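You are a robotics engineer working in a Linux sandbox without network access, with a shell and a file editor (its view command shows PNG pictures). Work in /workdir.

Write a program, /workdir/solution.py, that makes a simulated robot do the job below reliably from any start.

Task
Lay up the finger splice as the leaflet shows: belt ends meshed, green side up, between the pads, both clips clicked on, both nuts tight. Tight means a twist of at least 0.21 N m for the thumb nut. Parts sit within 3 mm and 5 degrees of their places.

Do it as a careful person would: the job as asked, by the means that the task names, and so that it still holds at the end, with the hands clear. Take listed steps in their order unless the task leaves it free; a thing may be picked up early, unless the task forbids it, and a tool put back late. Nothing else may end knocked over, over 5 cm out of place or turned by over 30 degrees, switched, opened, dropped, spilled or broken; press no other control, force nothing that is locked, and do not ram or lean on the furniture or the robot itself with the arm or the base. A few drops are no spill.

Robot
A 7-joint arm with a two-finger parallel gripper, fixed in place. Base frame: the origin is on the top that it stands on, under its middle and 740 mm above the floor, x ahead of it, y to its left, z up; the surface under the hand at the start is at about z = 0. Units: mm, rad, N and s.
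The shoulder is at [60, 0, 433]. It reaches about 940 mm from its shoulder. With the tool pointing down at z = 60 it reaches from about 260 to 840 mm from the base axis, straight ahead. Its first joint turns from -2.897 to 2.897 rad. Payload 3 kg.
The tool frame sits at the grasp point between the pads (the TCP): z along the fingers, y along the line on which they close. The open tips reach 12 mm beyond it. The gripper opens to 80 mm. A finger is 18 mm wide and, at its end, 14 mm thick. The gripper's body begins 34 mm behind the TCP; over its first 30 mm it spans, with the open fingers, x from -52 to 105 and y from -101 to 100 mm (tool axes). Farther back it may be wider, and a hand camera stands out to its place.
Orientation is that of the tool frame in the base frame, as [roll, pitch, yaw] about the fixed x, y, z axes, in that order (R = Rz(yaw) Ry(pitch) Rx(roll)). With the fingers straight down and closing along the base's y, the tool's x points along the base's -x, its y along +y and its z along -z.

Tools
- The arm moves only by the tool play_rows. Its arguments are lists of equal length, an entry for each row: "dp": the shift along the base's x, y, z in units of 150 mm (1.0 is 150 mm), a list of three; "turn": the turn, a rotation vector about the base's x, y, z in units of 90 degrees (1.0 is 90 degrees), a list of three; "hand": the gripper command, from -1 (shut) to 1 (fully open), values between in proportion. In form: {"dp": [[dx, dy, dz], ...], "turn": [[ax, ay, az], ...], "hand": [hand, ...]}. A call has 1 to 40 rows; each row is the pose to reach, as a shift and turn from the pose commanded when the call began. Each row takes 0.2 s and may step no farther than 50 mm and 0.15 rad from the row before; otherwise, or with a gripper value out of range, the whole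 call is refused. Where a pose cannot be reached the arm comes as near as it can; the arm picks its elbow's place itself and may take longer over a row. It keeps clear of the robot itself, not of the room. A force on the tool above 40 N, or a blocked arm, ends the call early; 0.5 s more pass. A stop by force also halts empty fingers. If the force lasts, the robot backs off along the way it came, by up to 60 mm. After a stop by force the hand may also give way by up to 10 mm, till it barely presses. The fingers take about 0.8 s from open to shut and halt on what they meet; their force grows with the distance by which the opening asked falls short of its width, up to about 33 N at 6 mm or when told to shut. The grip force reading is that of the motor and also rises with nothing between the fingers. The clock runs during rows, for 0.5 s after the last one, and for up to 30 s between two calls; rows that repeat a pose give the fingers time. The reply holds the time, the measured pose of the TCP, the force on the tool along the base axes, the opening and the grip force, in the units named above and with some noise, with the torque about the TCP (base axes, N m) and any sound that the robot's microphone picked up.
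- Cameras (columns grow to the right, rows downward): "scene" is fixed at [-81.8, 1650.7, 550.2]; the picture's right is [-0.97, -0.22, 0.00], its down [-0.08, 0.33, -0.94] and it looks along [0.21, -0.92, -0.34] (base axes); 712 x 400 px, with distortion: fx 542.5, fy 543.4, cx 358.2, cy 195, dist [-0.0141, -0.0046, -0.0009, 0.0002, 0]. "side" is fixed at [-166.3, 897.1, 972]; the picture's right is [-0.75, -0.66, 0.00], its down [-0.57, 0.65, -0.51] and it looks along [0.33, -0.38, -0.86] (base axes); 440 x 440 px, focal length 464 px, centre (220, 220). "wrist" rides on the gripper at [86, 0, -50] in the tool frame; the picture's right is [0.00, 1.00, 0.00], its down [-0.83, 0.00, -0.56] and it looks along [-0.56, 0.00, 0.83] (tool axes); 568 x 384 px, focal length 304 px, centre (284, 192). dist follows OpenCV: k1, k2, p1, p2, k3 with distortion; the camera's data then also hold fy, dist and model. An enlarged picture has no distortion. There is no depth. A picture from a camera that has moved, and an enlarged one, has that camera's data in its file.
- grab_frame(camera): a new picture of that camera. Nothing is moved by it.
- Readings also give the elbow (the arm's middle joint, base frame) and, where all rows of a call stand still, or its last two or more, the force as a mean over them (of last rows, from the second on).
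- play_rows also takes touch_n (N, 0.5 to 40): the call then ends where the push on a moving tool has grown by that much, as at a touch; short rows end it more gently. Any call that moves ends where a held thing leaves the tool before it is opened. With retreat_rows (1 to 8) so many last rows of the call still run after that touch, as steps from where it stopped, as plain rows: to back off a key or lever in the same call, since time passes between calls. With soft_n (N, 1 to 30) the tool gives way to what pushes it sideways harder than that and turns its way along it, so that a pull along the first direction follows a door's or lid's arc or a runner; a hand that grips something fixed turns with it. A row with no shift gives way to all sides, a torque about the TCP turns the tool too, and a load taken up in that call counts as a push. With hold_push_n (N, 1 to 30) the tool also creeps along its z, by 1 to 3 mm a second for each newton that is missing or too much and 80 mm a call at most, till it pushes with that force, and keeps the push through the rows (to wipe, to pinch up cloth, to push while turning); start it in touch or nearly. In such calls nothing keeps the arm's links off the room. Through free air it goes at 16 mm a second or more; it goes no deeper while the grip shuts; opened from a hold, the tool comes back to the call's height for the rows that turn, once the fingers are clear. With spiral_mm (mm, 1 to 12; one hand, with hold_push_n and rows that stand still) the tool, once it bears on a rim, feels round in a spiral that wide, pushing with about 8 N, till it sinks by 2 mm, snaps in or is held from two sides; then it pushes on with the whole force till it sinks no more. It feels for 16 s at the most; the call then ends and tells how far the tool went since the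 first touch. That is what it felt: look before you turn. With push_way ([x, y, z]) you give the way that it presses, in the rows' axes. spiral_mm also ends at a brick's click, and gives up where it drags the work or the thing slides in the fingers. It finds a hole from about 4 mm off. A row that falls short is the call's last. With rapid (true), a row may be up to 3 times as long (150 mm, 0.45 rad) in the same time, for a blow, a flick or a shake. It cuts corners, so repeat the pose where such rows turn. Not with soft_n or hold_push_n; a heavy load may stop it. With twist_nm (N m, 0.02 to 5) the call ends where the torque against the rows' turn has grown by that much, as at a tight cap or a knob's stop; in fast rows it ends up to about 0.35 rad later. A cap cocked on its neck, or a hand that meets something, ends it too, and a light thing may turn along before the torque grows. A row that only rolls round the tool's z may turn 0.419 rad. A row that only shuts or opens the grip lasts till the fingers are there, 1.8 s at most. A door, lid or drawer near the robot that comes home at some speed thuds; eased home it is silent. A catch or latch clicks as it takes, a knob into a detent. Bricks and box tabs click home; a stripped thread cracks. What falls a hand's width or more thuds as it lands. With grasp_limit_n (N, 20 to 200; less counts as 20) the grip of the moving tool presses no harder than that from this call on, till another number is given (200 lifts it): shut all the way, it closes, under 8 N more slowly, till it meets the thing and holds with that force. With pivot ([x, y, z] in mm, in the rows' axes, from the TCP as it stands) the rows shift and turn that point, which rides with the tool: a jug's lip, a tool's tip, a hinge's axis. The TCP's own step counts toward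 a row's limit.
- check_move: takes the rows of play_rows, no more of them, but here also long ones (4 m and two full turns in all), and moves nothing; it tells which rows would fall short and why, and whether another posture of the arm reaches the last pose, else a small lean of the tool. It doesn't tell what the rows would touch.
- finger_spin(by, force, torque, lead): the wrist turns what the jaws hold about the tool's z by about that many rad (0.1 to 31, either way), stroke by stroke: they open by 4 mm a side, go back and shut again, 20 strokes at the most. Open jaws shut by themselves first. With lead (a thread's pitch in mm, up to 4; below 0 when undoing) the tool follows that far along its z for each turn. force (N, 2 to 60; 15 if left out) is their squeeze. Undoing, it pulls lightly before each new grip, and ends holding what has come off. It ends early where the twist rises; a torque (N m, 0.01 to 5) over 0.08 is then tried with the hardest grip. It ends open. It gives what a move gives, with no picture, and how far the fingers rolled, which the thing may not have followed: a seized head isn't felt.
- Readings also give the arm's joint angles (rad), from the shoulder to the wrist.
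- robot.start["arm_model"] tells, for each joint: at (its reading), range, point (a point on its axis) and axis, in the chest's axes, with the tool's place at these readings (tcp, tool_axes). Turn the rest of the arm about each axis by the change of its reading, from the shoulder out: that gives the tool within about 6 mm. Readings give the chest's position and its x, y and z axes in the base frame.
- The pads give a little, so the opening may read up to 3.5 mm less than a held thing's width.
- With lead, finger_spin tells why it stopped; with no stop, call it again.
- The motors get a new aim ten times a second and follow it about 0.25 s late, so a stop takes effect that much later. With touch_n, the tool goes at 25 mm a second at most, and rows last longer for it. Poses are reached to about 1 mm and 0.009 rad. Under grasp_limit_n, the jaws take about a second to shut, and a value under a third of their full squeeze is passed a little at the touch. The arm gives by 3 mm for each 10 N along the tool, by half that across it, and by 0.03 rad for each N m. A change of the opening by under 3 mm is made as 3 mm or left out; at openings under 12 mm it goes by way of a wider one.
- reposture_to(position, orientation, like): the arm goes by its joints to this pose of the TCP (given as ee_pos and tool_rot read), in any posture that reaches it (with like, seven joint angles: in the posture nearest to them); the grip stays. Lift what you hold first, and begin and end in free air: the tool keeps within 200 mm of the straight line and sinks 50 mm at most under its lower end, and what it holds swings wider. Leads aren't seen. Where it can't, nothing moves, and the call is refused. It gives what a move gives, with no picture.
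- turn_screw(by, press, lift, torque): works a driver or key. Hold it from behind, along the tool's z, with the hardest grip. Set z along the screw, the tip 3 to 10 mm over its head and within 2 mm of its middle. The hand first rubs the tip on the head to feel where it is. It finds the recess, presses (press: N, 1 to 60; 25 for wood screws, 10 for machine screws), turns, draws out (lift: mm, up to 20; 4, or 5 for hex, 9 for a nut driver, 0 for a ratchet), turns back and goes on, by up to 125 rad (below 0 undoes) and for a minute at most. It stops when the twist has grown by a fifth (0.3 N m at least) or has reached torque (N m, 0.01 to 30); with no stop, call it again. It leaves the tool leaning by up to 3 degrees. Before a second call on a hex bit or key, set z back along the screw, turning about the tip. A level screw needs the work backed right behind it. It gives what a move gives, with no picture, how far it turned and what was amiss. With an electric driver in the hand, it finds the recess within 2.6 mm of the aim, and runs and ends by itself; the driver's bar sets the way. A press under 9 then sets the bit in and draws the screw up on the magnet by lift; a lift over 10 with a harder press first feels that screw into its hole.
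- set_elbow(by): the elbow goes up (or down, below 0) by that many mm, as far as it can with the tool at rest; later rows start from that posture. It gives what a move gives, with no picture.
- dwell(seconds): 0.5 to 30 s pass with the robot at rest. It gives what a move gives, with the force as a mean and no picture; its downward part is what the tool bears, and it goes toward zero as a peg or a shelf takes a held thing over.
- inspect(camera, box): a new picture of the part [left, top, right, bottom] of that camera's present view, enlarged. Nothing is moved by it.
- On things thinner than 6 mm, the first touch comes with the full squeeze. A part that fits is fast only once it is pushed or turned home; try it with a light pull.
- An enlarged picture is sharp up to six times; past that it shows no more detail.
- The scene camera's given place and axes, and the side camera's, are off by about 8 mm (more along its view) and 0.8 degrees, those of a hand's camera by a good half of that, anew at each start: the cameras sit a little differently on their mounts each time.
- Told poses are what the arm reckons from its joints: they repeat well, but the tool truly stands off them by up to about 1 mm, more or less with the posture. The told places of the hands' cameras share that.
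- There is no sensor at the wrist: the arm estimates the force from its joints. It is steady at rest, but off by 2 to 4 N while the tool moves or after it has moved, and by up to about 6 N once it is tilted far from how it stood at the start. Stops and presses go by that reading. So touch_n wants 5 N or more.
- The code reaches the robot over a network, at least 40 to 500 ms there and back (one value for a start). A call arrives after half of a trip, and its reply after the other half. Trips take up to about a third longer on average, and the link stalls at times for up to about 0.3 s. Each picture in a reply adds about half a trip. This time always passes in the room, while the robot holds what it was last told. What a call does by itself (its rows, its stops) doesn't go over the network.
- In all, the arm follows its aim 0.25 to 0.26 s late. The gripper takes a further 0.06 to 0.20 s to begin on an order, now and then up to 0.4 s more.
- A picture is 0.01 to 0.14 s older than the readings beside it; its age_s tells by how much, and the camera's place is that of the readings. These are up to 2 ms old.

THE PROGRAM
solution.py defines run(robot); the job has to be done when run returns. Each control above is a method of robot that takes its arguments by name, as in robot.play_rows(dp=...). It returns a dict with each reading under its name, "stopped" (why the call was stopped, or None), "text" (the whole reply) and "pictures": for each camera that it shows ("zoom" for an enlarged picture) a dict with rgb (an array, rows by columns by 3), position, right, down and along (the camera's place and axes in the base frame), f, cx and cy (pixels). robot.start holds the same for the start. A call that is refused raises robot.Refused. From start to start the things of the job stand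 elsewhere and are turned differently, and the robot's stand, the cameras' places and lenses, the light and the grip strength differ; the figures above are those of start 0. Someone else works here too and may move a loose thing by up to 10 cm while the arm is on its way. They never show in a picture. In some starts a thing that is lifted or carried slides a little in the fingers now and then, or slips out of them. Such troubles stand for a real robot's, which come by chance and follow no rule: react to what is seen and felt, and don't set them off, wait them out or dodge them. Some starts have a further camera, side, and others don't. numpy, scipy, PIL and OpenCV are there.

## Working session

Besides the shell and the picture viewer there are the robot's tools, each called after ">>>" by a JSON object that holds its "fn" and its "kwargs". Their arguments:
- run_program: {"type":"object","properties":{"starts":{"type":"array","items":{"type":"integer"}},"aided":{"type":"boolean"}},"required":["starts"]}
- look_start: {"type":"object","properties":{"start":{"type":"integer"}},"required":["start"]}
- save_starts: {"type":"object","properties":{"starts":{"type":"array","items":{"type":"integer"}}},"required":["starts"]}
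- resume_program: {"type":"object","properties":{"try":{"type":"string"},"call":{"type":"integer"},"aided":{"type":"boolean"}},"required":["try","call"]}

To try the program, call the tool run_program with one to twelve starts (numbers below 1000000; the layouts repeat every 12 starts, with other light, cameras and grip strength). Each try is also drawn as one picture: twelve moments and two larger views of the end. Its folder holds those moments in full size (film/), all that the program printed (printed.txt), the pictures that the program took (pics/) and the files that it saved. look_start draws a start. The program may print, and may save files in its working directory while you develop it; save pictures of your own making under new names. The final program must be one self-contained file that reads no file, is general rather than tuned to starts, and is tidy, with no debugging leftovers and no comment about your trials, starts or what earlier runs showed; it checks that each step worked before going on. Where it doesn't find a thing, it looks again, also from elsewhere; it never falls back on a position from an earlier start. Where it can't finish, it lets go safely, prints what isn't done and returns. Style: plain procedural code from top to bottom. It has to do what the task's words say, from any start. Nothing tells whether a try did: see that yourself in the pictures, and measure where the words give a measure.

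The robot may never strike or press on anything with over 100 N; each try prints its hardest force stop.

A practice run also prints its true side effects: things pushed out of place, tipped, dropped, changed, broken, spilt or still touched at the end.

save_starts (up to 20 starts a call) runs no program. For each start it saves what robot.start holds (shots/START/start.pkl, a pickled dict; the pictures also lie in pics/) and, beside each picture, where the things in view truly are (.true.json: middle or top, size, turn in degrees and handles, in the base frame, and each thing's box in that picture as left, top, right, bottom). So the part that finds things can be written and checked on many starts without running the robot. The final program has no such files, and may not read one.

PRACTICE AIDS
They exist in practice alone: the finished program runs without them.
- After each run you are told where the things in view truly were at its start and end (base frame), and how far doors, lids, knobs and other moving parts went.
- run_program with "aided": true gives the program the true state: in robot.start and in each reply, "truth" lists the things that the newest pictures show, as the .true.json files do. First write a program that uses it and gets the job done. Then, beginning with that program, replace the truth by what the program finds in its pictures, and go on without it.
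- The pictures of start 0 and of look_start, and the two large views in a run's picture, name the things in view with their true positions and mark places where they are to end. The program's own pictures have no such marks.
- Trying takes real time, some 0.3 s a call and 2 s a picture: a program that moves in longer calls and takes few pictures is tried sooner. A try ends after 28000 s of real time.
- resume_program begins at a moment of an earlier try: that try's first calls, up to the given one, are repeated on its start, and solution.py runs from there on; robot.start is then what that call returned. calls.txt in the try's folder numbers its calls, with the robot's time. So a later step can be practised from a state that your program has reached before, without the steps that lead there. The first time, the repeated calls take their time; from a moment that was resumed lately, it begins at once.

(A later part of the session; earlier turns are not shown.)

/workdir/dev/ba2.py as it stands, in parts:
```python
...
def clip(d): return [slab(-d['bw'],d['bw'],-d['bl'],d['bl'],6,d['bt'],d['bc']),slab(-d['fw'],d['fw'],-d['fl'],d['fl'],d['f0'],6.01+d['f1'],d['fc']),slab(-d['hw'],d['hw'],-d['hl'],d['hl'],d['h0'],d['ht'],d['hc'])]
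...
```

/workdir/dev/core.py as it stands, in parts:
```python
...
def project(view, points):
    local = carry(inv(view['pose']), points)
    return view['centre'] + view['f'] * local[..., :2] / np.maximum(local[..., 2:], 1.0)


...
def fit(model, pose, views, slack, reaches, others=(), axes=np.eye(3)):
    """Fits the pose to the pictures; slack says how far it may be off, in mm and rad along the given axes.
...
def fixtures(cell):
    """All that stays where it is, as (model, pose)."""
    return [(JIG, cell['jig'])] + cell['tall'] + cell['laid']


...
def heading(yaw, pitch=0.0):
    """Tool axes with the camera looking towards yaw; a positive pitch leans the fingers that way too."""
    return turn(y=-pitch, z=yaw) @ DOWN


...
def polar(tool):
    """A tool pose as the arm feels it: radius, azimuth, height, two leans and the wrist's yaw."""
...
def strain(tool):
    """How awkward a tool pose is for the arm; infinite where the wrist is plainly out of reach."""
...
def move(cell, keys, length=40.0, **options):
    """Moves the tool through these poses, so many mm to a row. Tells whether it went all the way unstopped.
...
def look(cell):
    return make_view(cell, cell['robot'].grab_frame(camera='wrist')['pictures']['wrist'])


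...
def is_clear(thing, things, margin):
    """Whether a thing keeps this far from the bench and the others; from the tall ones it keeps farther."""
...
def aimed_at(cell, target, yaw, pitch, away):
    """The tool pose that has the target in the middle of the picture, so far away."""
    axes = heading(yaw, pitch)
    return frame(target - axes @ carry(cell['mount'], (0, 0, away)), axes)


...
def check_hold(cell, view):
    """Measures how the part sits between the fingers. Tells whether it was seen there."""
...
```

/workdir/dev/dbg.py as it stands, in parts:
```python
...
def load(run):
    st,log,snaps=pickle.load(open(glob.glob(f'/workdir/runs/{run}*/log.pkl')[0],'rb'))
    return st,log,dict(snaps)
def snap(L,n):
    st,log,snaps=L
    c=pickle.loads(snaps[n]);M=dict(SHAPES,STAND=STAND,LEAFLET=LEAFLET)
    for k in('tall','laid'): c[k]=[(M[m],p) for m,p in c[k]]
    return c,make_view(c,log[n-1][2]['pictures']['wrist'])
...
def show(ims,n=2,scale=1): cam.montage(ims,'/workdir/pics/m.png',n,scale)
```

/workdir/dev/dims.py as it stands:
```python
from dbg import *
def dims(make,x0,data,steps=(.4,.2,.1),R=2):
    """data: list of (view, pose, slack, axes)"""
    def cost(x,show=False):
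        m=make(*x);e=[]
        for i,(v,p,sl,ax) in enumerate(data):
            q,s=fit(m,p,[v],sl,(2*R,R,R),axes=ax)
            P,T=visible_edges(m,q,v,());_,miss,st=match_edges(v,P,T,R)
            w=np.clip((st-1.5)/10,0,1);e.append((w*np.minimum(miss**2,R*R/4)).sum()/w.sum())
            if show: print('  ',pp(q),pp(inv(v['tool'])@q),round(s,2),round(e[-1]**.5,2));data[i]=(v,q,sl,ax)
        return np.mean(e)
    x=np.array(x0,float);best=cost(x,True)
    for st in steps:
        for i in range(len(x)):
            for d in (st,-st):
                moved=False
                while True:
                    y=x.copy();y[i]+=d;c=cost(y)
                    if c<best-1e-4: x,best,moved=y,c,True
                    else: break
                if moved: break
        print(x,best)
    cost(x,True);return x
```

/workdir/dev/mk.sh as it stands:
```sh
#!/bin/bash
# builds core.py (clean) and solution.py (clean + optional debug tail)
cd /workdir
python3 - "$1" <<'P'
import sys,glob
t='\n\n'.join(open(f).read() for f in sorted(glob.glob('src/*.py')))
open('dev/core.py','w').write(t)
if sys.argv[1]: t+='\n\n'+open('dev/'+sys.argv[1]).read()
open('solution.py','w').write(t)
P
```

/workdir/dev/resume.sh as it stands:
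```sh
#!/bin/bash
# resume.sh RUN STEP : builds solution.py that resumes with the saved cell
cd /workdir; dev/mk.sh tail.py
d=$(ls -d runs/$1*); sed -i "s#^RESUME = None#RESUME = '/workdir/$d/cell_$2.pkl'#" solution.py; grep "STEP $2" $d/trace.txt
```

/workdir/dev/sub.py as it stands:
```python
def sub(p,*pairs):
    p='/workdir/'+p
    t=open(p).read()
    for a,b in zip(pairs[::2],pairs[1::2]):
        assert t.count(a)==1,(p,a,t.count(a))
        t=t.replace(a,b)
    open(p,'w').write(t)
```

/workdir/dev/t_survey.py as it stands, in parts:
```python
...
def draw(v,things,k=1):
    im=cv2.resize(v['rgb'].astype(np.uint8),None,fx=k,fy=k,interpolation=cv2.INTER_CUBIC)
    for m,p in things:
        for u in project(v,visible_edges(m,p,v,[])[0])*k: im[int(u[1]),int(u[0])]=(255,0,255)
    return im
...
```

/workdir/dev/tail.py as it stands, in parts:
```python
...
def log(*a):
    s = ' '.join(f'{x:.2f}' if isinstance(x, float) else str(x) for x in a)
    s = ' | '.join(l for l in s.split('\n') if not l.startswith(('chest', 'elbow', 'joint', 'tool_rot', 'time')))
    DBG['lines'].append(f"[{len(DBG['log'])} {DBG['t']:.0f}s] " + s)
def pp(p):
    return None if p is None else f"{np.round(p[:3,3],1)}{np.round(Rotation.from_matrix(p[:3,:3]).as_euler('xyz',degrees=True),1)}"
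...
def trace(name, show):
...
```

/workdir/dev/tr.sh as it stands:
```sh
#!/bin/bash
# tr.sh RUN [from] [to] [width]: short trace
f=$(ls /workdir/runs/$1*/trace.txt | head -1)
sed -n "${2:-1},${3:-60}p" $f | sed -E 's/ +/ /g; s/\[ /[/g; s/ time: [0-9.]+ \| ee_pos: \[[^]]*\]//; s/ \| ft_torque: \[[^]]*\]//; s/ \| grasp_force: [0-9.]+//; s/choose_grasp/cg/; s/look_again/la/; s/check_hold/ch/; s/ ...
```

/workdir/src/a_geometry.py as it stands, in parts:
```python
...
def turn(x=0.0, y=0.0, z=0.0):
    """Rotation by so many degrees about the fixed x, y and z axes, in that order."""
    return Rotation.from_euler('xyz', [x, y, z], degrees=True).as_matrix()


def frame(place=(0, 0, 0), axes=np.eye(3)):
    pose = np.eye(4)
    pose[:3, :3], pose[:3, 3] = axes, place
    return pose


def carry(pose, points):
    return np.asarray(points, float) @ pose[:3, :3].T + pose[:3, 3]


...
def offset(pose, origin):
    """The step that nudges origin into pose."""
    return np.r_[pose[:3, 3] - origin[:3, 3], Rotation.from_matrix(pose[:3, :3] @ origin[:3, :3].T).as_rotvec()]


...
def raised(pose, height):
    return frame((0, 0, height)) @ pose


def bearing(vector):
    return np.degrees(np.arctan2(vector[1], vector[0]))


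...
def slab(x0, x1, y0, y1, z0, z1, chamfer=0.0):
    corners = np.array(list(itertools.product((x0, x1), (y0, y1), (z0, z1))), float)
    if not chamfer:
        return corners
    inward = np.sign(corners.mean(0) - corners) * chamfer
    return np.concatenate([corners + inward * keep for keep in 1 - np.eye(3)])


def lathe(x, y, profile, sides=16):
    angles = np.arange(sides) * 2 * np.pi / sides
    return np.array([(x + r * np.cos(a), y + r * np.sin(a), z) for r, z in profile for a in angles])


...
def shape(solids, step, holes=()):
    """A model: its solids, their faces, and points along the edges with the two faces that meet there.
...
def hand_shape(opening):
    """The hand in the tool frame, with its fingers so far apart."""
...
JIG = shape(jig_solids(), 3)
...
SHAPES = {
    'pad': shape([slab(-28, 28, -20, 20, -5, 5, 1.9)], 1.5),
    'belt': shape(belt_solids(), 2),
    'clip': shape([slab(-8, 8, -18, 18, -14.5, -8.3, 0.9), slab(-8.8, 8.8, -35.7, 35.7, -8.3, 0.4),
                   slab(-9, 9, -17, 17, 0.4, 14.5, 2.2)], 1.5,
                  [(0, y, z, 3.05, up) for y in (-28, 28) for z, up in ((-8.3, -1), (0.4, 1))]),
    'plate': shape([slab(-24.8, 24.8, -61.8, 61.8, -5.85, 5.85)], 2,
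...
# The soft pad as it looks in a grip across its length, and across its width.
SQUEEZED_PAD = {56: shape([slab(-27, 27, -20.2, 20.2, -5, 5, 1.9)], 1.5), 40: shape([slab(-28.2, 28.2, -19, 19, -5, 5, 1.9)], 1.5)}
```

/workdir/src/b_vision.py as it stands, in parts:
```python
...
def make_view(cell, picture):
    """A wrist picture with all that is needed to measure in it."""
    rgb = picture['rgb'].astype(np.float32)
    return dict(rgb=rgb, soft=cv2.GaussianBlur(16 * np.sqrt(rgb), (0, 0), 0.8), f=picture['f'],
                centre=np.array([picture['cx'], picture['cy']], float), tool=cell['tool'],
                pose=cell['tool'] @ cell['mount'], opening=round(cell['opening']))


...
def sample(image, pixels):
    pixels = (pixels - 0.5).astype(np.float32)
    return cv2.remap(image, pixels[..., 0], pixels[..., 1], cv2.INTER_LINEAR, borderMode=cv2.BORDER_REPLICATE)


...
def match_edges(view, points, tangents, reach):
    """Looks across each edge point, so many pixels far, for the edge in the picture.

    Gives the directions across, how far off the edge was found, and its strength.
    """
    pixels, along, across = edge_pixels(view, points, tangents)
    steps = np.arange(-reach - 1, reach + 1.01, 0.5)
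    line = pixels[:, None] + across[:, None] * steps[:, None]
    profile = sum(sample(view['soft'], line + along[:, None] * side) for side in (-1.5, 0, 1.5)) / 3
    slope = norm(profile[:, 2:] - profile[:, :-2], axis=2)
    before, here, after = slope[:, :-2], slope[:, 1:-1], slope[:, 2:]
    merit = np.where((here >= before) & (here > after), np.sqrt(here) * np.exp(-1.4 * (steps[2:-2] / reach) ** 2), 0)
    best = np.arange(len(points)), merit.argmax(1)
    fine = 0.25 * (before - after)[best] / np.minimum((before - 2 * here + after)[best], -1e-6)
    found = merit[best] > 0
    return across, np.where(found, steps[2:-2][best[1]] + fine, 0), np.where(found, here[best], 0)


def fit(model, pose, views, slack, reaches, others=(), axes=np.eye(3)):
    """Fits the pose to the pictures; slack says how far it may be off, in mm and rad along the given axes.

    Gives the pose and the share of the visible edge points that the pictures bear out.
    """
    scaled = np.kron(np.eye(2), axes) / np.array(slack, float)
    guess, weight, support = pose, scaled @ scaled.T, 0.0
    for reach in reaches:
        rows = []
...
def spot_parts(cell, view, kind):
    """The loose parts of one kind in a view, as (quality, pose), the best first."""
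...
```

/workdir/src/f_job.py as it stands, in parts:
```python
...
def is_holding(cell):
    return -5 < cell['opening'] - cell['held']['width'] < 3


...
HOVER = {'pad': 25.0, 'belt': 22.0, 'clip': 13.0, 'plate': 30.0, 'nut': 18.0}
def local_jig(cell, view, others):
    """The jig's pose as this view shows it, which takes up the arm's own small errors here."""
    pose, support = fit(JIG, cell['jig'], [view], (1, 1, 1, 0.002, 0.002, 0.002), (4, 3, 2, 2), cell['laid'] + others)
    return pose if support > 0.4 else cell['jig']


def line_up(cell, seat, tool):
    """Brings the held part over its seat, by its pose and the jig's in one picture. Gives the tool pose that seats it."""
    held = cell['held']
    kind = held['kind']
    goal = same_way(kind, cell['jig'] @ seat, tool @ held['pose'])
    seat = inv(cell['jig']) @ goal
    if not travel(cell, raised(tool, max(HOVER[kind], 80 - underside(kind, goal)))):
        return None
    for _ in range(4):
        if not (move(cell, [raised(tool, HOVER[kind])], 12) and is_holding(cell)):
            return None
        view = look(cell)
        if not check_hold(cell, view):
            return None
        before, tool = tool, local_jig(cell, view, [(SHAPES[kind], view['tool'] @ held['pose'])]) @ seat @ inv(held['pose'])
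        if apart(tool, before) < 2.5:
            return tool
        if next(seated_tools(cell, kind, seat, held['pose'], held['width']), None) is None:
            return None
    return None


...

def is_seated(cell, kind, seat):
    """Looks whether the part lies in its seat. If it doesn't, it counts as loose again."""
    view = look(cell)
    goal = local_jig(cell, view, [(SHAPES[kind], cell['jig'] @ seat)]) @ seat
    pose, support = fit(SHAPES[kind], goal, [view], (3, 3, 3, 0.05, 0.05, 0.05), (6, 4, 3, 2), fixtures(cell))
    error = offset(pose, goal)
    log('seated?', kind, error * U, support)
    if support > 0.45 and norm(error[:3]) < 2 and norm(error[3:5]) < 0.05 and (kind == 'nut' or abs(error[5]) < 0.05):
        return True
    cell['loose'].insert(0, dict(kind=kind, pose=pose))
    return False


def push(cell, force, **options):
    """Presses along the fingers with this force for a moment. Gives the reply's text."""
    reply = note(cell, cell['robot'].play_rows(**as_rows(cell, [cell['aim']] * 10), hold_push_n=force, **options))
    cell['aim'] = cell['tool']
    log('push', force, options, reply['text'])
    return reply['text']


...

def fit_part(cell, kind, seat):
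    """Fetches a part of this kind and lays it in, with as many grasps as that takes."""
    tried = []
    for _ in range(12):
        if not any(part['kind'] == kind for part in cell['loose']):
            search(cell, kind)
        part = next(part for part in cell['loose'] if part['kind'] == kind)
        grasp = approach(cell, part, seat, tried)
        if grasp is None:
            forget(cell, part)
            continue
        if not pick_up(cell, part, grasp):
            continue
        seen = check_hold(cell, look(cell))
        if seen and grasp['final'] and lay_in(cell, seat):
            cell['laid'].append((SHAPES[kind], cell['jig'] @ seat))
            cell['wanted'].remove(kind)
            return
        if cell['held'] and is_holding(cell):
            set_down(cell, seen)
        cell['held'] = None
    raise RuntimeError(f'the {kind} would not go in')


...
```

View /workdir/pics/m.png

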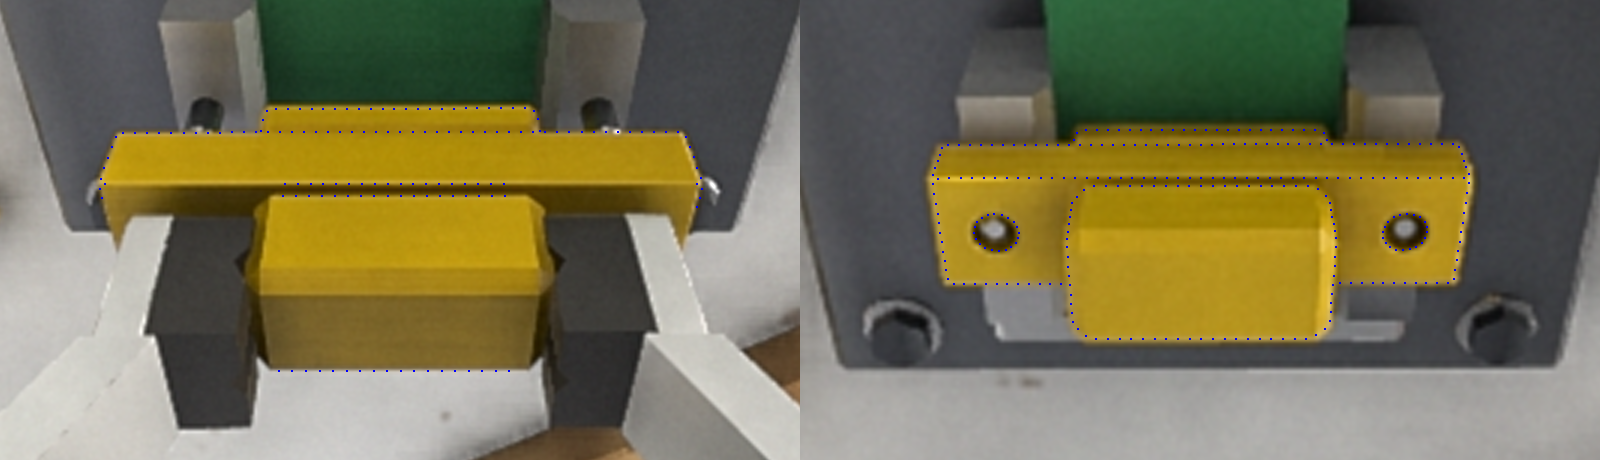

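```bash
cd /workdir; cat > /tmp/t11.py <<'P'
import sys; sys.path.insert(0,'/workdir/dev')
from dbg import *
L=load('018');L2=load('013_start0')
for g in (.5,1,1.5,2.2):
    def tone(v): v['soft']=cv2.GaussianBlur(np.float32(255*(v['rgb']/255)**g*(1 if g<=1 else 1.5)),(0,0),.8);return v
    out=[]
    for n in (4,47,10,14,33,21):
        c,v=snap(L,n);tone(v)
        if c['held']:
            p,s=fit(SHAPES['clip'], v['tool'] @ c['held']['pose'], [v], (3,1,2,.02,.1,.02), (6, 4, 2, 2), axes=v['tool'][:3, :3]);p=inv(v['tool'])@p;out.append(f'h {p[0,3]:.1f},{p[2,3]:.1f},{np.degrees(p[2,0]):.1f}/{s:.2f}')
        else:
            q=c['jig']@frame((122,0,45.5)) if n==21 else {4:frame((362,694.2,14.2),turn(z=102.7)),47:frame((45.1,468.7,14.2),turn(z=150.8))}[n]
            p,s=fit(SHAPES['clip'],q,[v],(5,5,5,.001,.001,.05),(4,3,2,2));out.append(f'z {p[2,3]:.1f}/{s:.2f}')
    for n in (30,44):
        c,v=snap(L2,n);tone(v);q=c['jig']@frame((0,0,21)) if n==44 else frame((130.2,268.5,4.7),turn(z=141))
        p,s=fit(SHAPES['pad'],q,[v],(5,5,5,.001,.001,.05),(4,3,2,2),fixtures(c));out.append(f'pad {p[2,3]:.1f}/{s:.2f}')
    for n in (12,14,21,25):
        v=snap(L2,n)[1];tone(v);v['pose']=v['tool']@c['mount'];p,s=fit(JIG,c['jig'],[v],(5,5,5,.002,.002,.05),(4,3,2,2),c['tall']);out.append(f'J {p[2,3]:.1f}/{s:.2f}')
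    print(g,*out,sep='  ')
P
python3 /tmp/t11.py
```

```text
0.5  z 11.9/0.97  z 12.0/0.93  h -0.6,15.4,0.6/0.88  h -0.0,15.1,2.4/0.92  h -0.7,15.1,0.1/0.97  z 45.9/0.89  pad 4.5/0.98  pad 22.4/1.00  J -3.9/0.75  J -0.8/0.78  J -0.7/0.82  J -0.3/0.87
1  z 12.7/0.91  z 12.8/0.93  h -0.5,15.3,1.0/1.00  h -0.0,15.1,2.0/0.98  h -0.6,15.0,0.6/1.00  z 45.9/0.89  pad 5.0/0.96  pad 22.4/1.00  J -3.5/0.75  J -0.7/0.79  J -0.7/0.82  J -0.2/0.86
1.5  z 13.9/0.88  z 13.4/0.89  h -0.3,15.2,1.2/1.00  h -0.1,15.0,1.8/0.96  h -0.4,14.9,1.1/1.00  z 45.9/0.86  pad 5.5/0.95  pad 21.8/0.99  J -3.0/0.75  J -0.7/0.79  J -0.7/0.82  J -0.1/0.87
2.2  z 14.3/0.87  z 14.4/0.85  h -0.2,15.2,1.3/1.00  h -0.1,15.0,1.6/0.95  h -0.2,14.8,1.3/1.00  z 45.8/0.87  pad 6.0/0.98  pad 21.3/0.98  J -2.6/0.74  J -0.7/0.77  J -0.7/0.82  J -0.1/0.83
```

```bash
cd /workdir; cat > /tmp/e.py <<'P'
import sys; sys.path.insert(0,'/workdir/dev')
from sub import sub
t=open('/workdir/src/b_vision.py').read()
a=t.index("    profile = sum(sample");b=t.index('def fit(')
sub('src/b_vision.py',t[a:b],'''    light = sum(sample(view['light'], line + along[:, None] * side) for side in (-1.5, 0, 1.5)) / 3
    contrast, slope = (norm(profile[:, 2:] - profile[:, :-2], axis=2) for profile in (255 * light ** 0.23, light))
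    here = contrast[:, 1:-1]
    peaks = (here >= contrast[:, :-2]) & (here > contrast[:, 2:])
    merit = peaks * np.sqrt(here) * np.exp(-1.4 * (steps[2:-2] / reach) ** 2)
    rows, best = np.arange(len(points)), merit.argmax(1)
    found, strength = merit[rows, best] > 0, here[rows, best]
    # The lens blurs the light itself, so an edge lies where that is steepest rather than the tone.
    near = np.clip(best[:, None] + np.arange(-1, 4), 1, slope.shape[1] - 2)
    best = near[rows, slope[rows[:, None], near].argmax(1)]
    before, here, after = (slope[rows, best + k] for k in (-1, 0, 1))
    fine = np.clip(0.25 * (before - after) / np.minimum(before - 2 * here + after, -1e-9), -0.3, 0.3)
    return across, found * (steps[1:-1][best] + fine), found * strength


''',"""    return dict(rgb=rgb, soft=cv2.GaussianBlur(16 * np.sqrt(rgb), (0, 0), 0.8), f=picture['f'],
""","""    light = cv2.GaussianBlur((rgb / 255) ** 2.2, (0, 0), 0.8)
    return dict(rgb=rgb, light=light, soft=255 * light ** 0.23, f=picture['f'],
""")
P
python3 /tmp/e.py; dev/mk.sh tail.py; sed -i 's/^for g in .*/for g in (0,):/; s/def tone(v): .*/def tone(v): pass/' /tmp/t11.py; python3 /tmp/t11.py
cat > /tmp/t7.py <<'P'
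import sys; sys.path.insert(0,'/workdir/dev')
from dims import *
L=load('018');L2=load('013_start0');D=[]
flat=lambda p,z=None:frame(np.r_[p[:2,3],p[2,3] if z is None else z],turn(z=bearing(p[:,0])))
rest=(5,5,.02,.001,.001,.05)
if sys.argv[1]=='a':
  for n in (4,24,47,10,14,33,53):
    c,v=snap(L,n)
    if c['held']: check_hold(c,v);D.append((v,flat(v['tool']@c['held']['pose']),(3,1,2,.02,.001,.02),v['tool'][:3,:3]))
    else: D.append((v,flat(spot_parts(c,v,'clip')[0][1],14.2),rest,np.eye(3)))
  def make(fw,fl,fc,bw,bl,b0,b1,hw,hl,hc,r):
    return shape([slab(-fw,fw,-fl,fl,-14.5,b0,fc),slab(-bw,bw,-bl,bl,b0,b1),slab(-hw,hw,-hl,hl,b1,14.5,hc)],1.5,[(0,s*28,b1,r,1) for s in(-1,1)])
  dims(make,[8,18,.9,8.8,35.7,-8.3,.4,9,17,2.2,3.05],D,(.2,.1))
else:
  c,v=snap(L2,30);D.append((v,frame((130.2,268.5,4.7),turn(z=141)),rest,np.eye(3)))
  c,v=snap(L2,44);D.append((v,c['jig']@frame((0,0,21)),rest,np.eye(3)))
  dims(lambda l,w,c:shape([slab(-l,l,-w,w,-5,5,c)],1.5),[28,20,1.5],D,(.2,.1));D=[]
  for n in (36,40):
    c,v=snap(L2,n);D.append((v,v['tool']@frame((-8.3,0,13),turn(175,0,-90)),(3,1,.02,.02,.001,.02),v['tool'][:3,:3]))
  dims(lambda l,w,c:shape([slab(-l,l,-w,w,-5,5,c)],1.5),[27,20,1.5],D,(.2,.1))
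P
python3 /tmp/t7.py a > /tmp/a.txt & python3 /tmp/t7.py b; wait; cat /tmp/a.txt
```

```text
0  z 14.0/0.86  z 13.6/0.83  h -0.2,15.2,1.3/1.00  h -0.1,15.0,1.7/0.97  h -0.3,14.8,1.1/1.00  z 45.9/0.92  pad 5.9/0.95  pad 21.3/0.96  J -2.5/0.73  J -0.7/0.75  J -0.7/0.81  J -0.1/0.85
   [130.1 268.5   4.7][  0.    0.  141.1] [ -8.9  -1.1 108. ][175.2   0.1 -90.1] 0.95 0.3
   [228.  450.3  20.6][-0.2 -0.1 90.3] [-8.5  0.1 82. ][175.4   0.4 -89.9] 0.65 0.36
[28.  20.2  1.5] 0.10396867030829694
[28.  20.1  1.5] 0.09966426871641873
   [130.1 268.5   4.7][  0.    0.  141.1] [ -8.9  -1.1 108. ][175.2   0.1 -90.1] 0.97 0.25
   [228.1 450.3  20.6][-0.2 -0.1 90.3] [-8.4  0.1 82. ][175.4   0.4 -89.9] 0.63 0.37
   [132.8 270.9  64. ][  0.1  -0.1 140.9] [-8.2  0.3 13. ][175.    0.1 -89.9] 1.0 0.36
   [229.  450.3  45.3][-0.6 -0.3 90.3] [-8.2  0.3 13. ][175.    0.2 -90. ] 0.89 0.36
[26.8 20.2  1.5] 0.0575319908079355
[26.8 20.2  1.5] 0.0575319908079355
   [132.8 270.8  64. ][  0.1  -0.2 140.9] [-8.3  0.3 13. ][175.    0.1 -89.9] 1.0 0.18
   [229.  450.2  45.3][-0.6 -0.4 90.1] [-8.2  0.3 13. ][175.    0.3 -89.8] 0.91 0.29
   [347.6 618.7  14.2][-0.   0.  62.1] [ 70.5  31.3 108.3][ 179.8    0.  -139. ] 0.99 0.25
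   [346.7 618.5  14.2][ 0.  0. 62.] [ -46.1 -117.8  139.8][-179.7    0.7 -151.7] 0.88 0.45
   [ 45.  468.7  14.2][  0.   0. 151.] [  0.7   0.2 110. ][-179.9    0.1  179.4] 0.82 0.52
   [361.8 694.3  73.2][  0.    0.  102.7] [-0.2  0.3 15. ][-179.8    0.1 -180. ] 0.85 0.4
   [228.8 572.8  58.1][-0.   0.  90.3] [-0.   0.4 14.9][-179.7    0.1  179.9] 0.96 0.27
   [346.7 618.5  73.9][ 0.1  0.  62. ] [-0.2  0.2 14.6][-179.8    0.2  179.6] 0.98 0.37
   [ 44.1 468.7  74.1][  0.1   0.  150.7] [-0.1  0.3 14. ][-180.    -0.1 -179.9] 1.0 0.33
[ 8.6  18.    1.1   8.8  35.7  -8.1   0.4   9.   17.    2.2   2.85] 0.0817730245496578
[ 8.6  18.    1.1   8.8  35.6  -8.2   0.4   9.   17.    2.2   2.95] 0.07839958435629477
   [347.5 618.7  14.2][-0.   0.  62.1] [ 70.5  31.3 108.3][ 179.8    0.  -139. ] 0.99 0.25
   [346.7 618.5  14.2][ 0.  0. 62.] [ -46.1 -117.7  139.8][-179.7    0.7 -151.8] 0.89 0.4
   [ 45.  468.7  14.2][  0.   0. 151.] [  0.8   0.2 110. ][-179.9    0.1  179.4] 0.88 0.44
   [361.8 694.1  73.3][ -0.    0.  102.7] [-0.   0.3 14.9][-179.8    0.1 -180. ] 1.0 0.1
   [228.8 572.7  58.2][-0.   0.  90.3] [ 0.1  0.4 14.8][-179.7    0.1  179.9] 0.98 0.23
   [346.6 618.4  73.9][ 0.1  0.  62.1] [-0.1  0.2 14.6][-179.8    0.2  179.6] 0.99 0.22
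   [ 44.2 468.7  74.2][  0.1  -0.  150.7] [-0.1  0.3 13.9][-180.    -0.1 -180. ] 1.0 0.12
```

```bash
cd /workdir; cat > /tmp/e.py <<'P'
import sys; sys.path.insert(0,'/workdir/dev')
from sub import sub
sub('src/a_geometry.py',"-5, 5, 1.9)], 1.5),\n    'belt'","-5, 5, 1.5)], 1.5),\n    'belt'",
"shape([slab(-27, 27, -20.2, 20.2, -5, 5, 1.9)], 1.5), 40: shape([slab(-28.2, 28.2, -19, 19, -5, 5, 1.9)], 1.5)}",
"shape([slab(-26.8, 26.8, -20.2, 20.2, -5, 5, 1.5)], 1.5),\n                40: shape([slab(-28.2, 28.2, -18.8, 18.8, -5, 5, 1.5)], 1.5)}",
"slab(-8, 8, -18, 18, -14.5, -8.3, 0.9), slab(-8.8, 8.8, -35.7, 35.7, -8.3, 0.4)","slab(-8.6, 8.6, -18, 18, -14.5, -8.2, 1.1), slab(-8.8, 8.8, -35.7, 35.7, -8.2, 0.4)",
"(0, y, z, 3.05, up) for y in (-28, 28) for z, up in ((-8.3","(0, y, z, 3, up) for y in (-28, 28) for z, up in ((-8.2")
t=open('/workdir/src/f_job.py').read()
a=t.index("def is_seated(");b=t.index('def push(')
sub('src/f_job.py',t[a:b],'''def is_seated(cell, kind, seat):
    """Looks whether the part lies in its seat. If it doesn't, it counts as loose again."""
    model = SHAPES[kind]
    target = carry(cell['jig'] @ seat, (45 * (kind == 'belt'), 0, 0))
    tool = aimed_at(cell, target, bearing(-cell['aim'][:, 0] * (1, 1, 0, 0)) + 180, 0, 185)
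    if strain(tool) < 3 and is_clear((hand_shape(round(cell['opening'])), tool), fixtures(cell), 8):
        move(cell, [tool], 25)
    view = look(cell)
    goal = local_jig(cell, view, [(model, cell['jig'] @ seat)]) @ seat
    level, level_support = fit(model, goal, [view], (2, 2, 0.05, 0.001, 0.001, 0.03), (5, 3, 2, 2), fixtures(cell))
    askew, askew_support = fit(model, goal, [view], (3, 3, 3, 0.1, 0.1, 0.05), (9, 6, 4, 3, 2), fixtures(cell))
    error = offset(level, goal)
    log('seated?', kind, error * U, level_support, offset(askew, goal) * U, askew_support)
    if level_support > max(0.45, askew_support - 0.15) and norm(error[:3]) < 1.6 and (kind == 'nut' or abs(error[5]) < 0.04):
        return True
    cell['loose'].insert(0, dict(kind=kind, pose=askew))
    return False


''',"bearing(-cell['aim'][:, 0] * (1, 1, 0, 0)) + 180","bearing(cell['aim'][:, 0])",
"""        if not (move(cell, [raised(tool, HOVER[kind])], 12) and is_holding(cell)):""","""        if not (move(cell, [raised(tool, HOVER[kind])], 5, touch_n=12) and is_holding(cell)):""")
P
python3 /tmp/e.py; cat > /tmp/t.py <<'P'
import sys; sys.path.insert(0,'/workdir/dev')
from dbg import *
print(heading(30), polar(frame((500,0,0),heading(30))), heading(0,20)@[0,0,1])
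P
dev/mk.sh tail.py; python3 /tmp/t.py
```

```text
[[-0.87 -0.5   0.  ]
 [-0.5   0.87  0.  ]
 [ 0.    0.   -1.  ]] [440.   0.   0.   0.   0.  30.] [ 0.34  0.   -0.94]
```

```bash
cd /workdir; cat > /tmp/e.py <<'P'
import sys; sys.path.insert(0,'/workdir/dev')
from sub import sub
sub('src/f_job.py',"bearing(cell['aim'][:, 0])","bearing(-cell['aim'][:, 0])","for _ in range(12):\n        if not any","for _ in range(GRASPS):\n        if not any","def fit_part(","GRASPS = 5\n\n\ndef fit_part(")
P
python3 /tmp/e.py; dev/resume.sh 014 3; cat > dev/trf.sh <<'P'
#!/bin/bash
# trf.sh RUN from to width [pattern to drop]
mkdir -p /workdir/runs/tmp; grep -v -E "${5:-choose_grasp|local_jig|TOUCH|STEP}" $(ls /workdir/runs/$1*/trace.txt | head -1) | sed 's/stopped in row [0-9]*: the force on the tool changed.*/TOUCH/' > /workdir/runs/tmp/trace.txt; /workdir/dev/tr.sh tmp $2 $3 $4
P
chmod +x dev/trf.sh
```

```text
[23 156s] STEP 3 clip
```

>>> {"fn": "resume_program", "kwargs": {"try": "014_start0", "call": 84}}

```text
start 0: the program ran to its end; ended at 815 s after 152 calls; force stops 0; side effects: none; picture: runs/019_start0/film.png
truly, at the start (base frame, mm): fingered belt end middle [119.0, 717.0, 17.0], turned -51.0 degrees; silicone pad middle [131.0, 269.0, 5.0], turned -39.0 degrees; fingered belt end middle [176.0, 763.0, 17.0], turned -51.0 degrees; silicone pad middle [242.0, 49.0, 5.0], turned 158.0 degrees; pressure plate middle [376.0, -34.0, 6.0], turned 65.0 degrees; hold-down clip middle [363.0, 694.0, 14.0], turned -77.0 degrees; thumb nut middle [379.0, 233.0, 9.0], turned -58.0 degrees; hold-down clip middle [348.0, 619.0, 14.0], turned -118.0 degrees; thumb nut middle [274.0, 154.0, 9.0], turned -57.0 degrees; leaflet middle [567.0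, 428.0, 133.0], turned -101.0 degrees
truly, at the end (base frame, mm): fingered belt end middle [230.0, 517.0, 28.0], turned -90.0 degrees; fingered belt end middle [230.0, 384.0, 28.0], turned 90.0 degrees; silicone pad middle [230.0, 450.0, 36.0], turned -90.0 degrees; pressure plate middle [230.0, 450.0, 47.0], turned -90.0 degrees; hold-down clip middle [230.0, 572.0, 46.0], turned -90.0 degrees; thumb nut middle [278.0, 450.0, 62.0], turned 38.0 degrees; hold-down clip middle [230.0, 328.0, 46.0], turned -90.0 degrees; thumb nut middle [182.0, 450.0, 62.0], turned 50.0 degrees; belt rest middle [136.0, 743.0, 7.0], turned -51.0 degrees; leaflet middle [567.0, 428.0, 133.0], turned -101.0 degrees
```

```bash
cd /workdir; dev/trf.sh 019 1 75 420
```

```text
[4 164s] la True [362. 694. 14.4][-0. 0. 102.6] 
[9 173s] pick_up True opening 33.3 held [0. 0.2 14.1][-179.8 0. -179.9] 
[10 173s] ch True [0.1 0.3 14.2][-179.8 0. -180. ] sup 0.97 
[14 178s] ch True [0.1 0.4 14.3][-179.8 0.1 -180. ] sup 0.99 
[15 181s] lowered clip 7.28 [-0.03 -0.66 7.28 0.14 -0.17 -0.07] | ft_force: [-1.0, -1.3, 2.0] | grip_width: 33.0 | TOUCH
[16 183s] ! play_rows the tool went since the first touch: [-0.4, -0.6, -5.9] / heard: snap / stopped in row 10: it sank and bears again, or is held from two sides; the commanded pose is now the measured one [-2.0, 0.0, 1.2]
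[16 183s] push 15 {'spiral_mm': 2} | ft_force: [-2.0, 0.0, 1.2] | mean force: [-2.46, -4.03, 8.37] | grip_width: 33.0 | the tool went since the first touch: [-0.4, -0.6, -5.9] | heard: snap | stopped in row 10: it sank and bears again, or is held from two sides; the commanded pose is now the measured one
[20 188s] seated? clip [-0.21 0.27 0.01 -0. 0. -0.43] 0.89 [-0.26 -0.66 1.53 -1.01 0.43 -0.18] 0.87
[20 188s] fit_part =========== clip done 
[23 191s] la True [347.2 618.5 14.4][0. -0.1 61.9] 
[28 200s] pick_up True opening 33.3 held [-0.3 -0.3 13.9][-179.9 -0.3 -179.9] 
[29 200s] ch True [-0.1 0.1 14. ][-179.9 -0.3 179.9] sup 0.99 
[33 206s] ch True [-0.1 0.3 14.1][-179.9 -0.3 179.8] sup 0.98 
[34 209s] lowered clip 1.99 [0.4 -0.34 1.99 0. 0.15 -0.08] | ft_force: [-0.7, -0.6, 3.8] | grip_width: 33.3 | TOUCH
[35 212s] ! play_rows heard: snap [0.6, -2.5, 12.2]
[35 212s] push 15 {} | ft_force: [0.6, -2.5, 12.2] | mean force: [-1.54, -2.88, 13.35] | grip_width: 33.3 | heard: snap
[39 218s] seated? clip [0.02 0.19 0.01 -0. 0. -0.54] 0.91 [0. -0.59 1.26 0.16 0.62 -0.17] 0.90
[39 218s] fit_part =========== clip done 
[42 224s] la True [241.3 49. 5. ][0. -0. 158.5] 
[47 233s] pick_up True opening 37.4 held [-4.2 -0.6 12.3][179.9 -29.8 -0.2] 
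[48 233s] ch True [-3.7 0.1 11.5][179.3 -26.2 0.2] sup 0.95 
[52 241s] ch True [-3.8 0.2 11.4][179.4 -26.3 0.2] sup 0.97 
[56 249s] set_down [44. 469.8 7. ][-0.2 -0.3 -51.7] 
[59 254s] la True [44. 469.9 5. ][-0. -0. -51.3] 
[64 263s] pick_up True opening 52.5 held [-0.2 0.4 11.5][179.9 0. 90.1] 
[65 263s] ch True [0.1 0.3 11.5][179.9 -0. 89.7] sup 1.00 
[69 268s] ch True [0.1 0.3 11.5][179.9 -0. 89.7] sup 0.98 
[70 272s] lowered pad 0.22 [-0.02 -0.1 0.22 -0.09 -0.04 -0.18] | ft_force: [0.2, 1.1, 0.5] | grip_width: 52.5 | TOUCH
[74 278s] seated? pad [-0.22 -0.14 0. 0. 0.01 -0.05] 1.00 [-0.41 -0.09 -0.32 -0.15 1.75 0.01] 0.98
[74 278s] fit_part =========== pad done 
[78 286s] la True [375.9 -33.4 5.9][-0.1 0. -114.5] 
[83 295s] pick_up True opening 49.7 held [0.1 -0.3 9.2][180. 0. -90.] 
[84 295s] ch True [0.2 0.3 9.4][-180. 0. -90.1] sup 0.91 
[89 305s] ch True [0. 0.2 9.4][-179.9 0. -90.1] sup 0.90 
[90 309s] lowered plate 0.23 [0.04 -0.53 0.23 0.05 -0.01 0.2 ] | ft_force: [1.0, -1.3, 2.7] | grip_width: 49.7
[94 314s] seated? plate [0.02 -0.43 -0. 0. 0.01 0.14] 0.92 [-0.18 -0.45 -0.47 -0.02 0.36 0.12] 0.93
[94 314s] fit_part =========== plate done 
[98 324s] la True [378.8 234.2 9. ][-0. 0. -1.] 
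[103 333s] pick_up True opening 29.4 held [0. 0.1 7.3][179.8 -0.1 179.9] 
[104 333s] ch True [-1.7 0.3 8.8][179.8 -0.4 179.9] sup 0.89 
[108 340s] ch True [-1.6 0.3 8.8][179.8 -0.4 179.9] sup 0.89 
[109 343s] lowered nut 6.49 [-0.44 1.06 6.49 0.27 -0.19 0.23] | ft_force: [-0.1, 4.1, -1.5] | grip_width: 29.4 | TOUCH
[110 408s] ! finger_spin fingers rolled: 19.199 / strokes: 7 [-0.7, -0.9, -0.7]
[110 408s] ee_pos: [276.8, 450.8, 72.1] | ft_force: [-0.7, -0.9, -0.7] | mean force: [-0.76, -0.51, -0.14] | grip_width: 45.5 | fingers rolled: 19.199 | strokes: 7
[111 471s] ! finger_spin fingers rolled: 15.708 / strokes: 6 [0.2, 0.1, 0.5]
[111 471s] ee_pos: [276.9, 449.9, 68.9] | ft_force: [0.2, 0.1, 0.5] | mean force: [-0.02, 0.1, 0.58] | grip_width: 45.5 | fingers rolled: 15.708 | strokes: 6
[112 534s] ! finger_spin fingers rolled: 10.908 / strokes: 6 [0.0, 1.4, 0.2]
[112 534s] ee_pos: [276.5, 450.2, 67.9] | ft_force: [0.0, 1.4, 0.2] | mean force: [0.22, 1.26, 0.3] | grip_width: 46.3 | fingers rolled: 10.908 | strokes: 6
[113 599s] ! finger_spin fingers rolled: 11.694 / strokes: 7 / stopped: the twist at the wrist rose to the torque asked for [0.4, 1.4, 0.6]
[113 599s] ee_pos: [276.8, 449.8, 69.5] | ft_force: [0.4, 1.4, 0.6] | mean force: [0.4, 1.47, 0.63] | grip_width: 45.2 | fingers rolled: 11.694 | strokes: 7 | stopped: the twist at the wrist rose to the torque asked for
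[117 604s] seated? nut [0.06 0.19 -0. -0. 0. 0.11] 0.91 [0.08 0.3 -0.22 -0.04 0.59 0.25] 0.91
[117 604s] fit_part =========== nut done 
[120 609s] la False [273.7 153.6 8.9][-0. -0. -4.6] 
[121 612s] ! play_rows out of reach, approached as far as the arm can: row 3 (row 3: joint 6, 7 at its end (1 is at the shoulder); short by 22.0 mm and 0.0 rad) [-0.3, 0.0, -1.8]
[123 617s] search nut 
[124 617s] ! check_move would fall short: row 7, 8 (row 7: joint 4 at its end (1 is at the shoulder); short by 66.0 mm and 0.0 rad; another posture of the arm reaches the last pose) 
[125 617s] ! check_move would fall short: row 7, 8 (row 7: joint 4 at its end (1 is at the shoulder); short by 66.0 mm and 0.0 rad; another posture of the arm reaches the last pose) 
[126 617s] ! check_move would fall short: row 7, 8 (row 7: joint 4 at its end (1 is at the shoulder); short by 66.0 mm and 0.0 rad; another posture of the arm reaches the last pose) 
[127 617s] ! check_move would fall short: row 7, 8 (row 7: joint 4 at its end (1 is at the shoulder); short by 66.0 mm and 0.0 rad; another posture of the arm reaches the last pose) 
[128 617s] ! check_move would fall short: row 7, 8 (row 7: joint 4 at its end (1 is at the shoulder); short by 66.0 mm and 0.0 rad; another posture of the arm reaches the last pose) 
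[129 617s] ! check_move would fall short: row 8, 9 (row 8: joint 4 at its end (1 is at the shoulder); short by 66.0 mm and 0.0 rad; another posture of the arm reaches the last pose) 
[130 617s] ! check_move would fall short: row 10, 11 (row 10: joint 4 at its end (1 is at the shoulder); short by 66.0 mm and 0.0 rad; another posture of the arm reaches the last pose) 
[133 625s] la True [273.5 154.4 9. ][-0. 0. -3.4] 
[138 634s] pick_up True opening 29.4 held [-0.2 0.2 7.8][180. -0.1 180. ] 
[139 634s] ch True [-0.1 0.3 7.9][180. -0.1 180. ] sup 0.83 
[143 641s] ch True [-1.9 0.3 9. ][-180. 0.5 180. ] sup 0.95 
[144 643s] lowered nut 7.47 [-0.86 0.91 7.47 -0.07 0.11 0.1 ] | ft_force: [-3.2, 0.2, 1.4] | grip_width: 29.4 | TOUCH
[145 709s] ! finger_spin fingers rolled: 19.024 / strokes: 7 [-0.3, 0.4, 0.5]
[145 709s] ee_pos: [181.1, 450.0, 72.6] | ft_force: [-0.3, 0.4, 0.5] | mean force: [-0.27, 0.39, 0.49] | grip_width: 45.5 | fingers rolled: 19.024 | strokes: 7
[146 772s] ! finger_spin fingers rolled: 15.708 / strokes: 6 [1.8, -1.0, 0.3]
[146 772s] ee_pos: [181.1, 450.2, 70.4] | ft_force: [1.8, -1.0, 0.3] | mean force: [1.71, -1.1, 0.16] | grip_width: 45.5 | fingers rolled: 15.708 | strokes: 6
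[147 808s] ! finger_spin fingers rolled: 3.403 / strokes: 4 / stopped: the twist at the wrist rose to the torque asked for [1.8, 2.4, -0.5]
[147 808s] ee_pos: [181.1, 450.3, 70.1] | ft_force: [1.8, 2.4, -0.5] | mean force: [1.68, 2.31, -0.62] | grip_width: 45.2 | fingers rolled: 3.403 | strokes: 4 | stopped: the twist at the wrist rose to the torque asked for
[151 814s] seated? nut [0.11 0.26 -0. -0. 0. 0.04] 0.88 [0.12 0.32 -0.29 -0.84 0.08 0.09] 0.87
[151 814s] fit_part =========== nut done 
```

```bash
cd /workdir; for d in runs/009_start1[2-9] runs/009_start2? runs/010*; do echo $d $(stat -c %y $d/solution.py $d/calls.txt $(ls $d/pics/* | head -1) 2>/dev/null| cut -c12-19) $(tail -1 $d/calls.txt); done; ls runs/019_start0/film; python3 -c "
from PIL import Image;print(Image.open('runs/019_start0/film.png').size)"
```

```text
runs/009_start12 21:49:10 00:00:00 00:00:00 9 14.1 s grab_frame
runs/009_start13 21:50:46 00:00:00 00:00:00 9 10.3 s grab_frame
runs/009_start14 21:50:52 00:00:00 00:00:00 9 13.7 s grab_frame
runs/009_start15 21:49:11 00:00:00 00:00:00 9 11.8 s grab_frame
runs/009_start16 21:50:37 00:00:00 00:00:00 9 13.3 s grab_frame
runs/009_start17 21:50:46 00:00:00 00:00:00 9 11.1 s grab_frame
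runs/009_start18 21:50:00 00:00:00 00:00:00 9 11.8 s grab_frame
runs/009_start19 21:49:56 00:00:00 00:00:00 9 10.3 s grab_frame
runs/009_start20 21:49:57 00:00:00 00:00:00 9 10.3 s grab_frame
runs/009_start21 21:49:59 00:00:00 00:00:00 9 11.4 s grab_frame
runs/009_start22 21:49:09 00:00:00 00:00:00 9 10.6 s grab_frame
runs/009_start23 21:49:10 00:00:00 00:00:00 9 12.5 s grab_frame
runs/010_start1 22:04:51 00:00:00 00:00:00 30 60.4 s set_elbow
runs/010_start6 22:04:49 00:00:00 00:00:00 27 54.2 s set_elbow
00_156s.png
01_173s.png
02_194s.png
03_218s.png
04_245s.png
05_272s.png
06_321s.png
07_408s.png
08_534s.png
09_631s.png
10_772s.png
11_815s.png
(1280, 1000)
```

View /workdir/runs/019_start0/film.png

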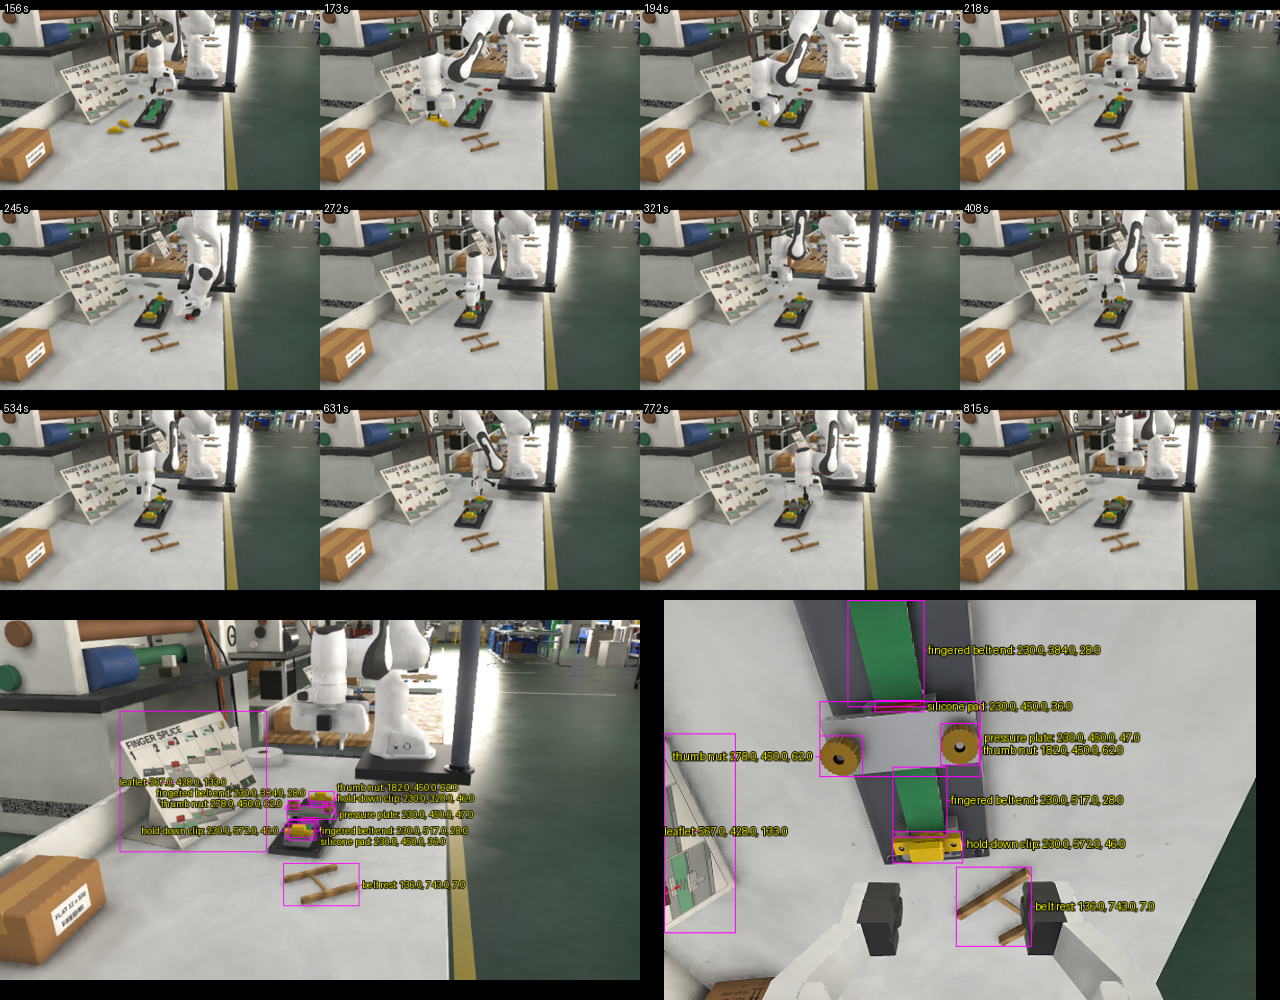

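```bash
cd /workdir; cat > /tmp/t6.py <<'P'
import sys; sys.path.insert(0,'/workdir/dev')
from dims import *
L=load('019');ims=[];D=[]
for n in (120,98,104,143):
    c,v=snap(L,n)
    if c['held']: p=v['tool']@frame((0,.3,7.5),turn(180));k=4
    else: p=frame({120:(273.5,154.4,8.8),98:(378.8,234.2,8.8)}[n]);k=4 if n==98 else 1;print([(q,pp(x)) for q,x in spot_parts(c,v,'nut')],pp(v['tool']))
    u=project(v,p[:3,3]);w,h=284/k,192/k;u=np.clip(u,(w,h),(568-w,384-h))
    ims.append(draw(v,[(SHAPES['nut'],p)],k,(u[0]-w,u[1]-h,u[0]+w,u[1]+h)))
show(ims[:1]+ims[2:],3)
for n in (98,133,104,108,139,143,117,151):
    c,v=snap(L,n)
    if c['held']: D.append((v,v['tool']@frame((0,.3,7.3 if n<120 else 7.8),turn(180)),(3,1,.02,.001,.001,.001),v['tool'][:3,:3]))
    elif n in(98,133): p=spot_parts(c,v,'nut')[0][1];D.append((v,frame(np.r_[p[:2,3],8.8]),(5,5,.02,.001,.001,.001),np.eye(3)))
    else: D.append((v,local_jig(c,v,[])@frame((0,-48 if n==117 else 48,62)),(5,5,.02,.001,.001,.001),np.eye(3)))
def make(R,h,hr,r,top): return shape([lathe(0,0,[(R,h),(R,top)],24),lathe(0,0,[(hr,-9),(hr,h)],24)],2,[(0,0,top,r,1)])
dims(make,[14.8,-4,9.6,4.35,8.9],D,(.2,.1))
P
python3 /tmp/t6.py
```

```text
[] [273.5 152.9 111.1][-179.8    0.1 -154.4]
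[(np.float64(1.5573525853028958), '[378.8 234.2   9. ][-0.  0. -1.]')] [379.9 234.1 111.6][ 179.8    0.1 -179.3]
   [378.9 234.2   8.8][0. 0. 0.] [  1.1  -0.2 102.8][ 179.8   -0.1 -179.3] 0.94 0.46
   [273.6 154.3   8.8][-0.  0. -0.] [  1.3   1.  102.5][-180.    -0.2  151.4] 0.94 0.45
   [378.8 234.5  69.8][ -0.2   0.1 178.9] [0.3 0.4 7.3][180.   0.   0.] 0.65 0.56
   [278.2 449.   81.2][  0.1   0.4 -59.6] [0.3 0.4 7.3][180.   0.   0.] 0.7 0.5
   [273.2 154.9  68.4][  0.1  -0.2 176.6] [-0.   0.4  7.8][180.   0.   0.] 0.86 0.48
   [181.1 450.5  79.5][  0.2  -0.  -59.6] [0.1 0.3 7.8][180.   0.   0.] 0.83 0.42
   [277.2 451.   61.4][-0.2 -0.  90.1] [-14.5   0.3  92.1][179.9   0.  146.4] 0.91 0.4
   [180.9 450.4  61.2][-0.1 -0.  90.2] [-14.5   0.1  91.9][180.   -0.1 173.9] 0.88 0.47
[14.8  -4.    9.6   4.15  8.9 ] 0.21513163535613364
[14.7  -4.    9.7   4.25  8.5 ] 0.1846434690109099
   [379.  234.2   8.8][0. 0. 0.] [  1.   -0.3 102.8][ 179.8   -0.1 -179.3] 0.92 0.41
   [273.8 154.2   8.8][-0.  0. -0.] [  1.2   1.  102.5][-180.    -0.2  151.4] 0.94 0.35
   [379.2 234.5  69.8][ -0.2   0.1 178.9] [-0.2  0.3  7.3][-180.    0.    0.] 0.8 0.53
   [278.  449.4  81.2][  0.1   0.4 -59.6] [-0.2  0.4  7.3][180.   0.   0.] 0.83 0.52
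   [273.8 154.9  68.4][  0.1  -0.2 176.6] [-0.6  0.3  7.8][180.   0.   0.] 0.93 0.37
   [180.8 451.1  79.5][  0.2  -0.  -59.6] [-0.6  0.3  7.8][180.   0.   0.] 0.91 0.44
   [277.4 451.2  61.4][-0.2 -0.  90.1] [-14.7   0.3  92.1][179.9   0.  146.4] 0.94 0.38
   [181.  450.6  61.2][-0.1 -0.  90.2] [-14.7   0.1  91.9][180.   -0.1 173.9] 0.93 0.4
```

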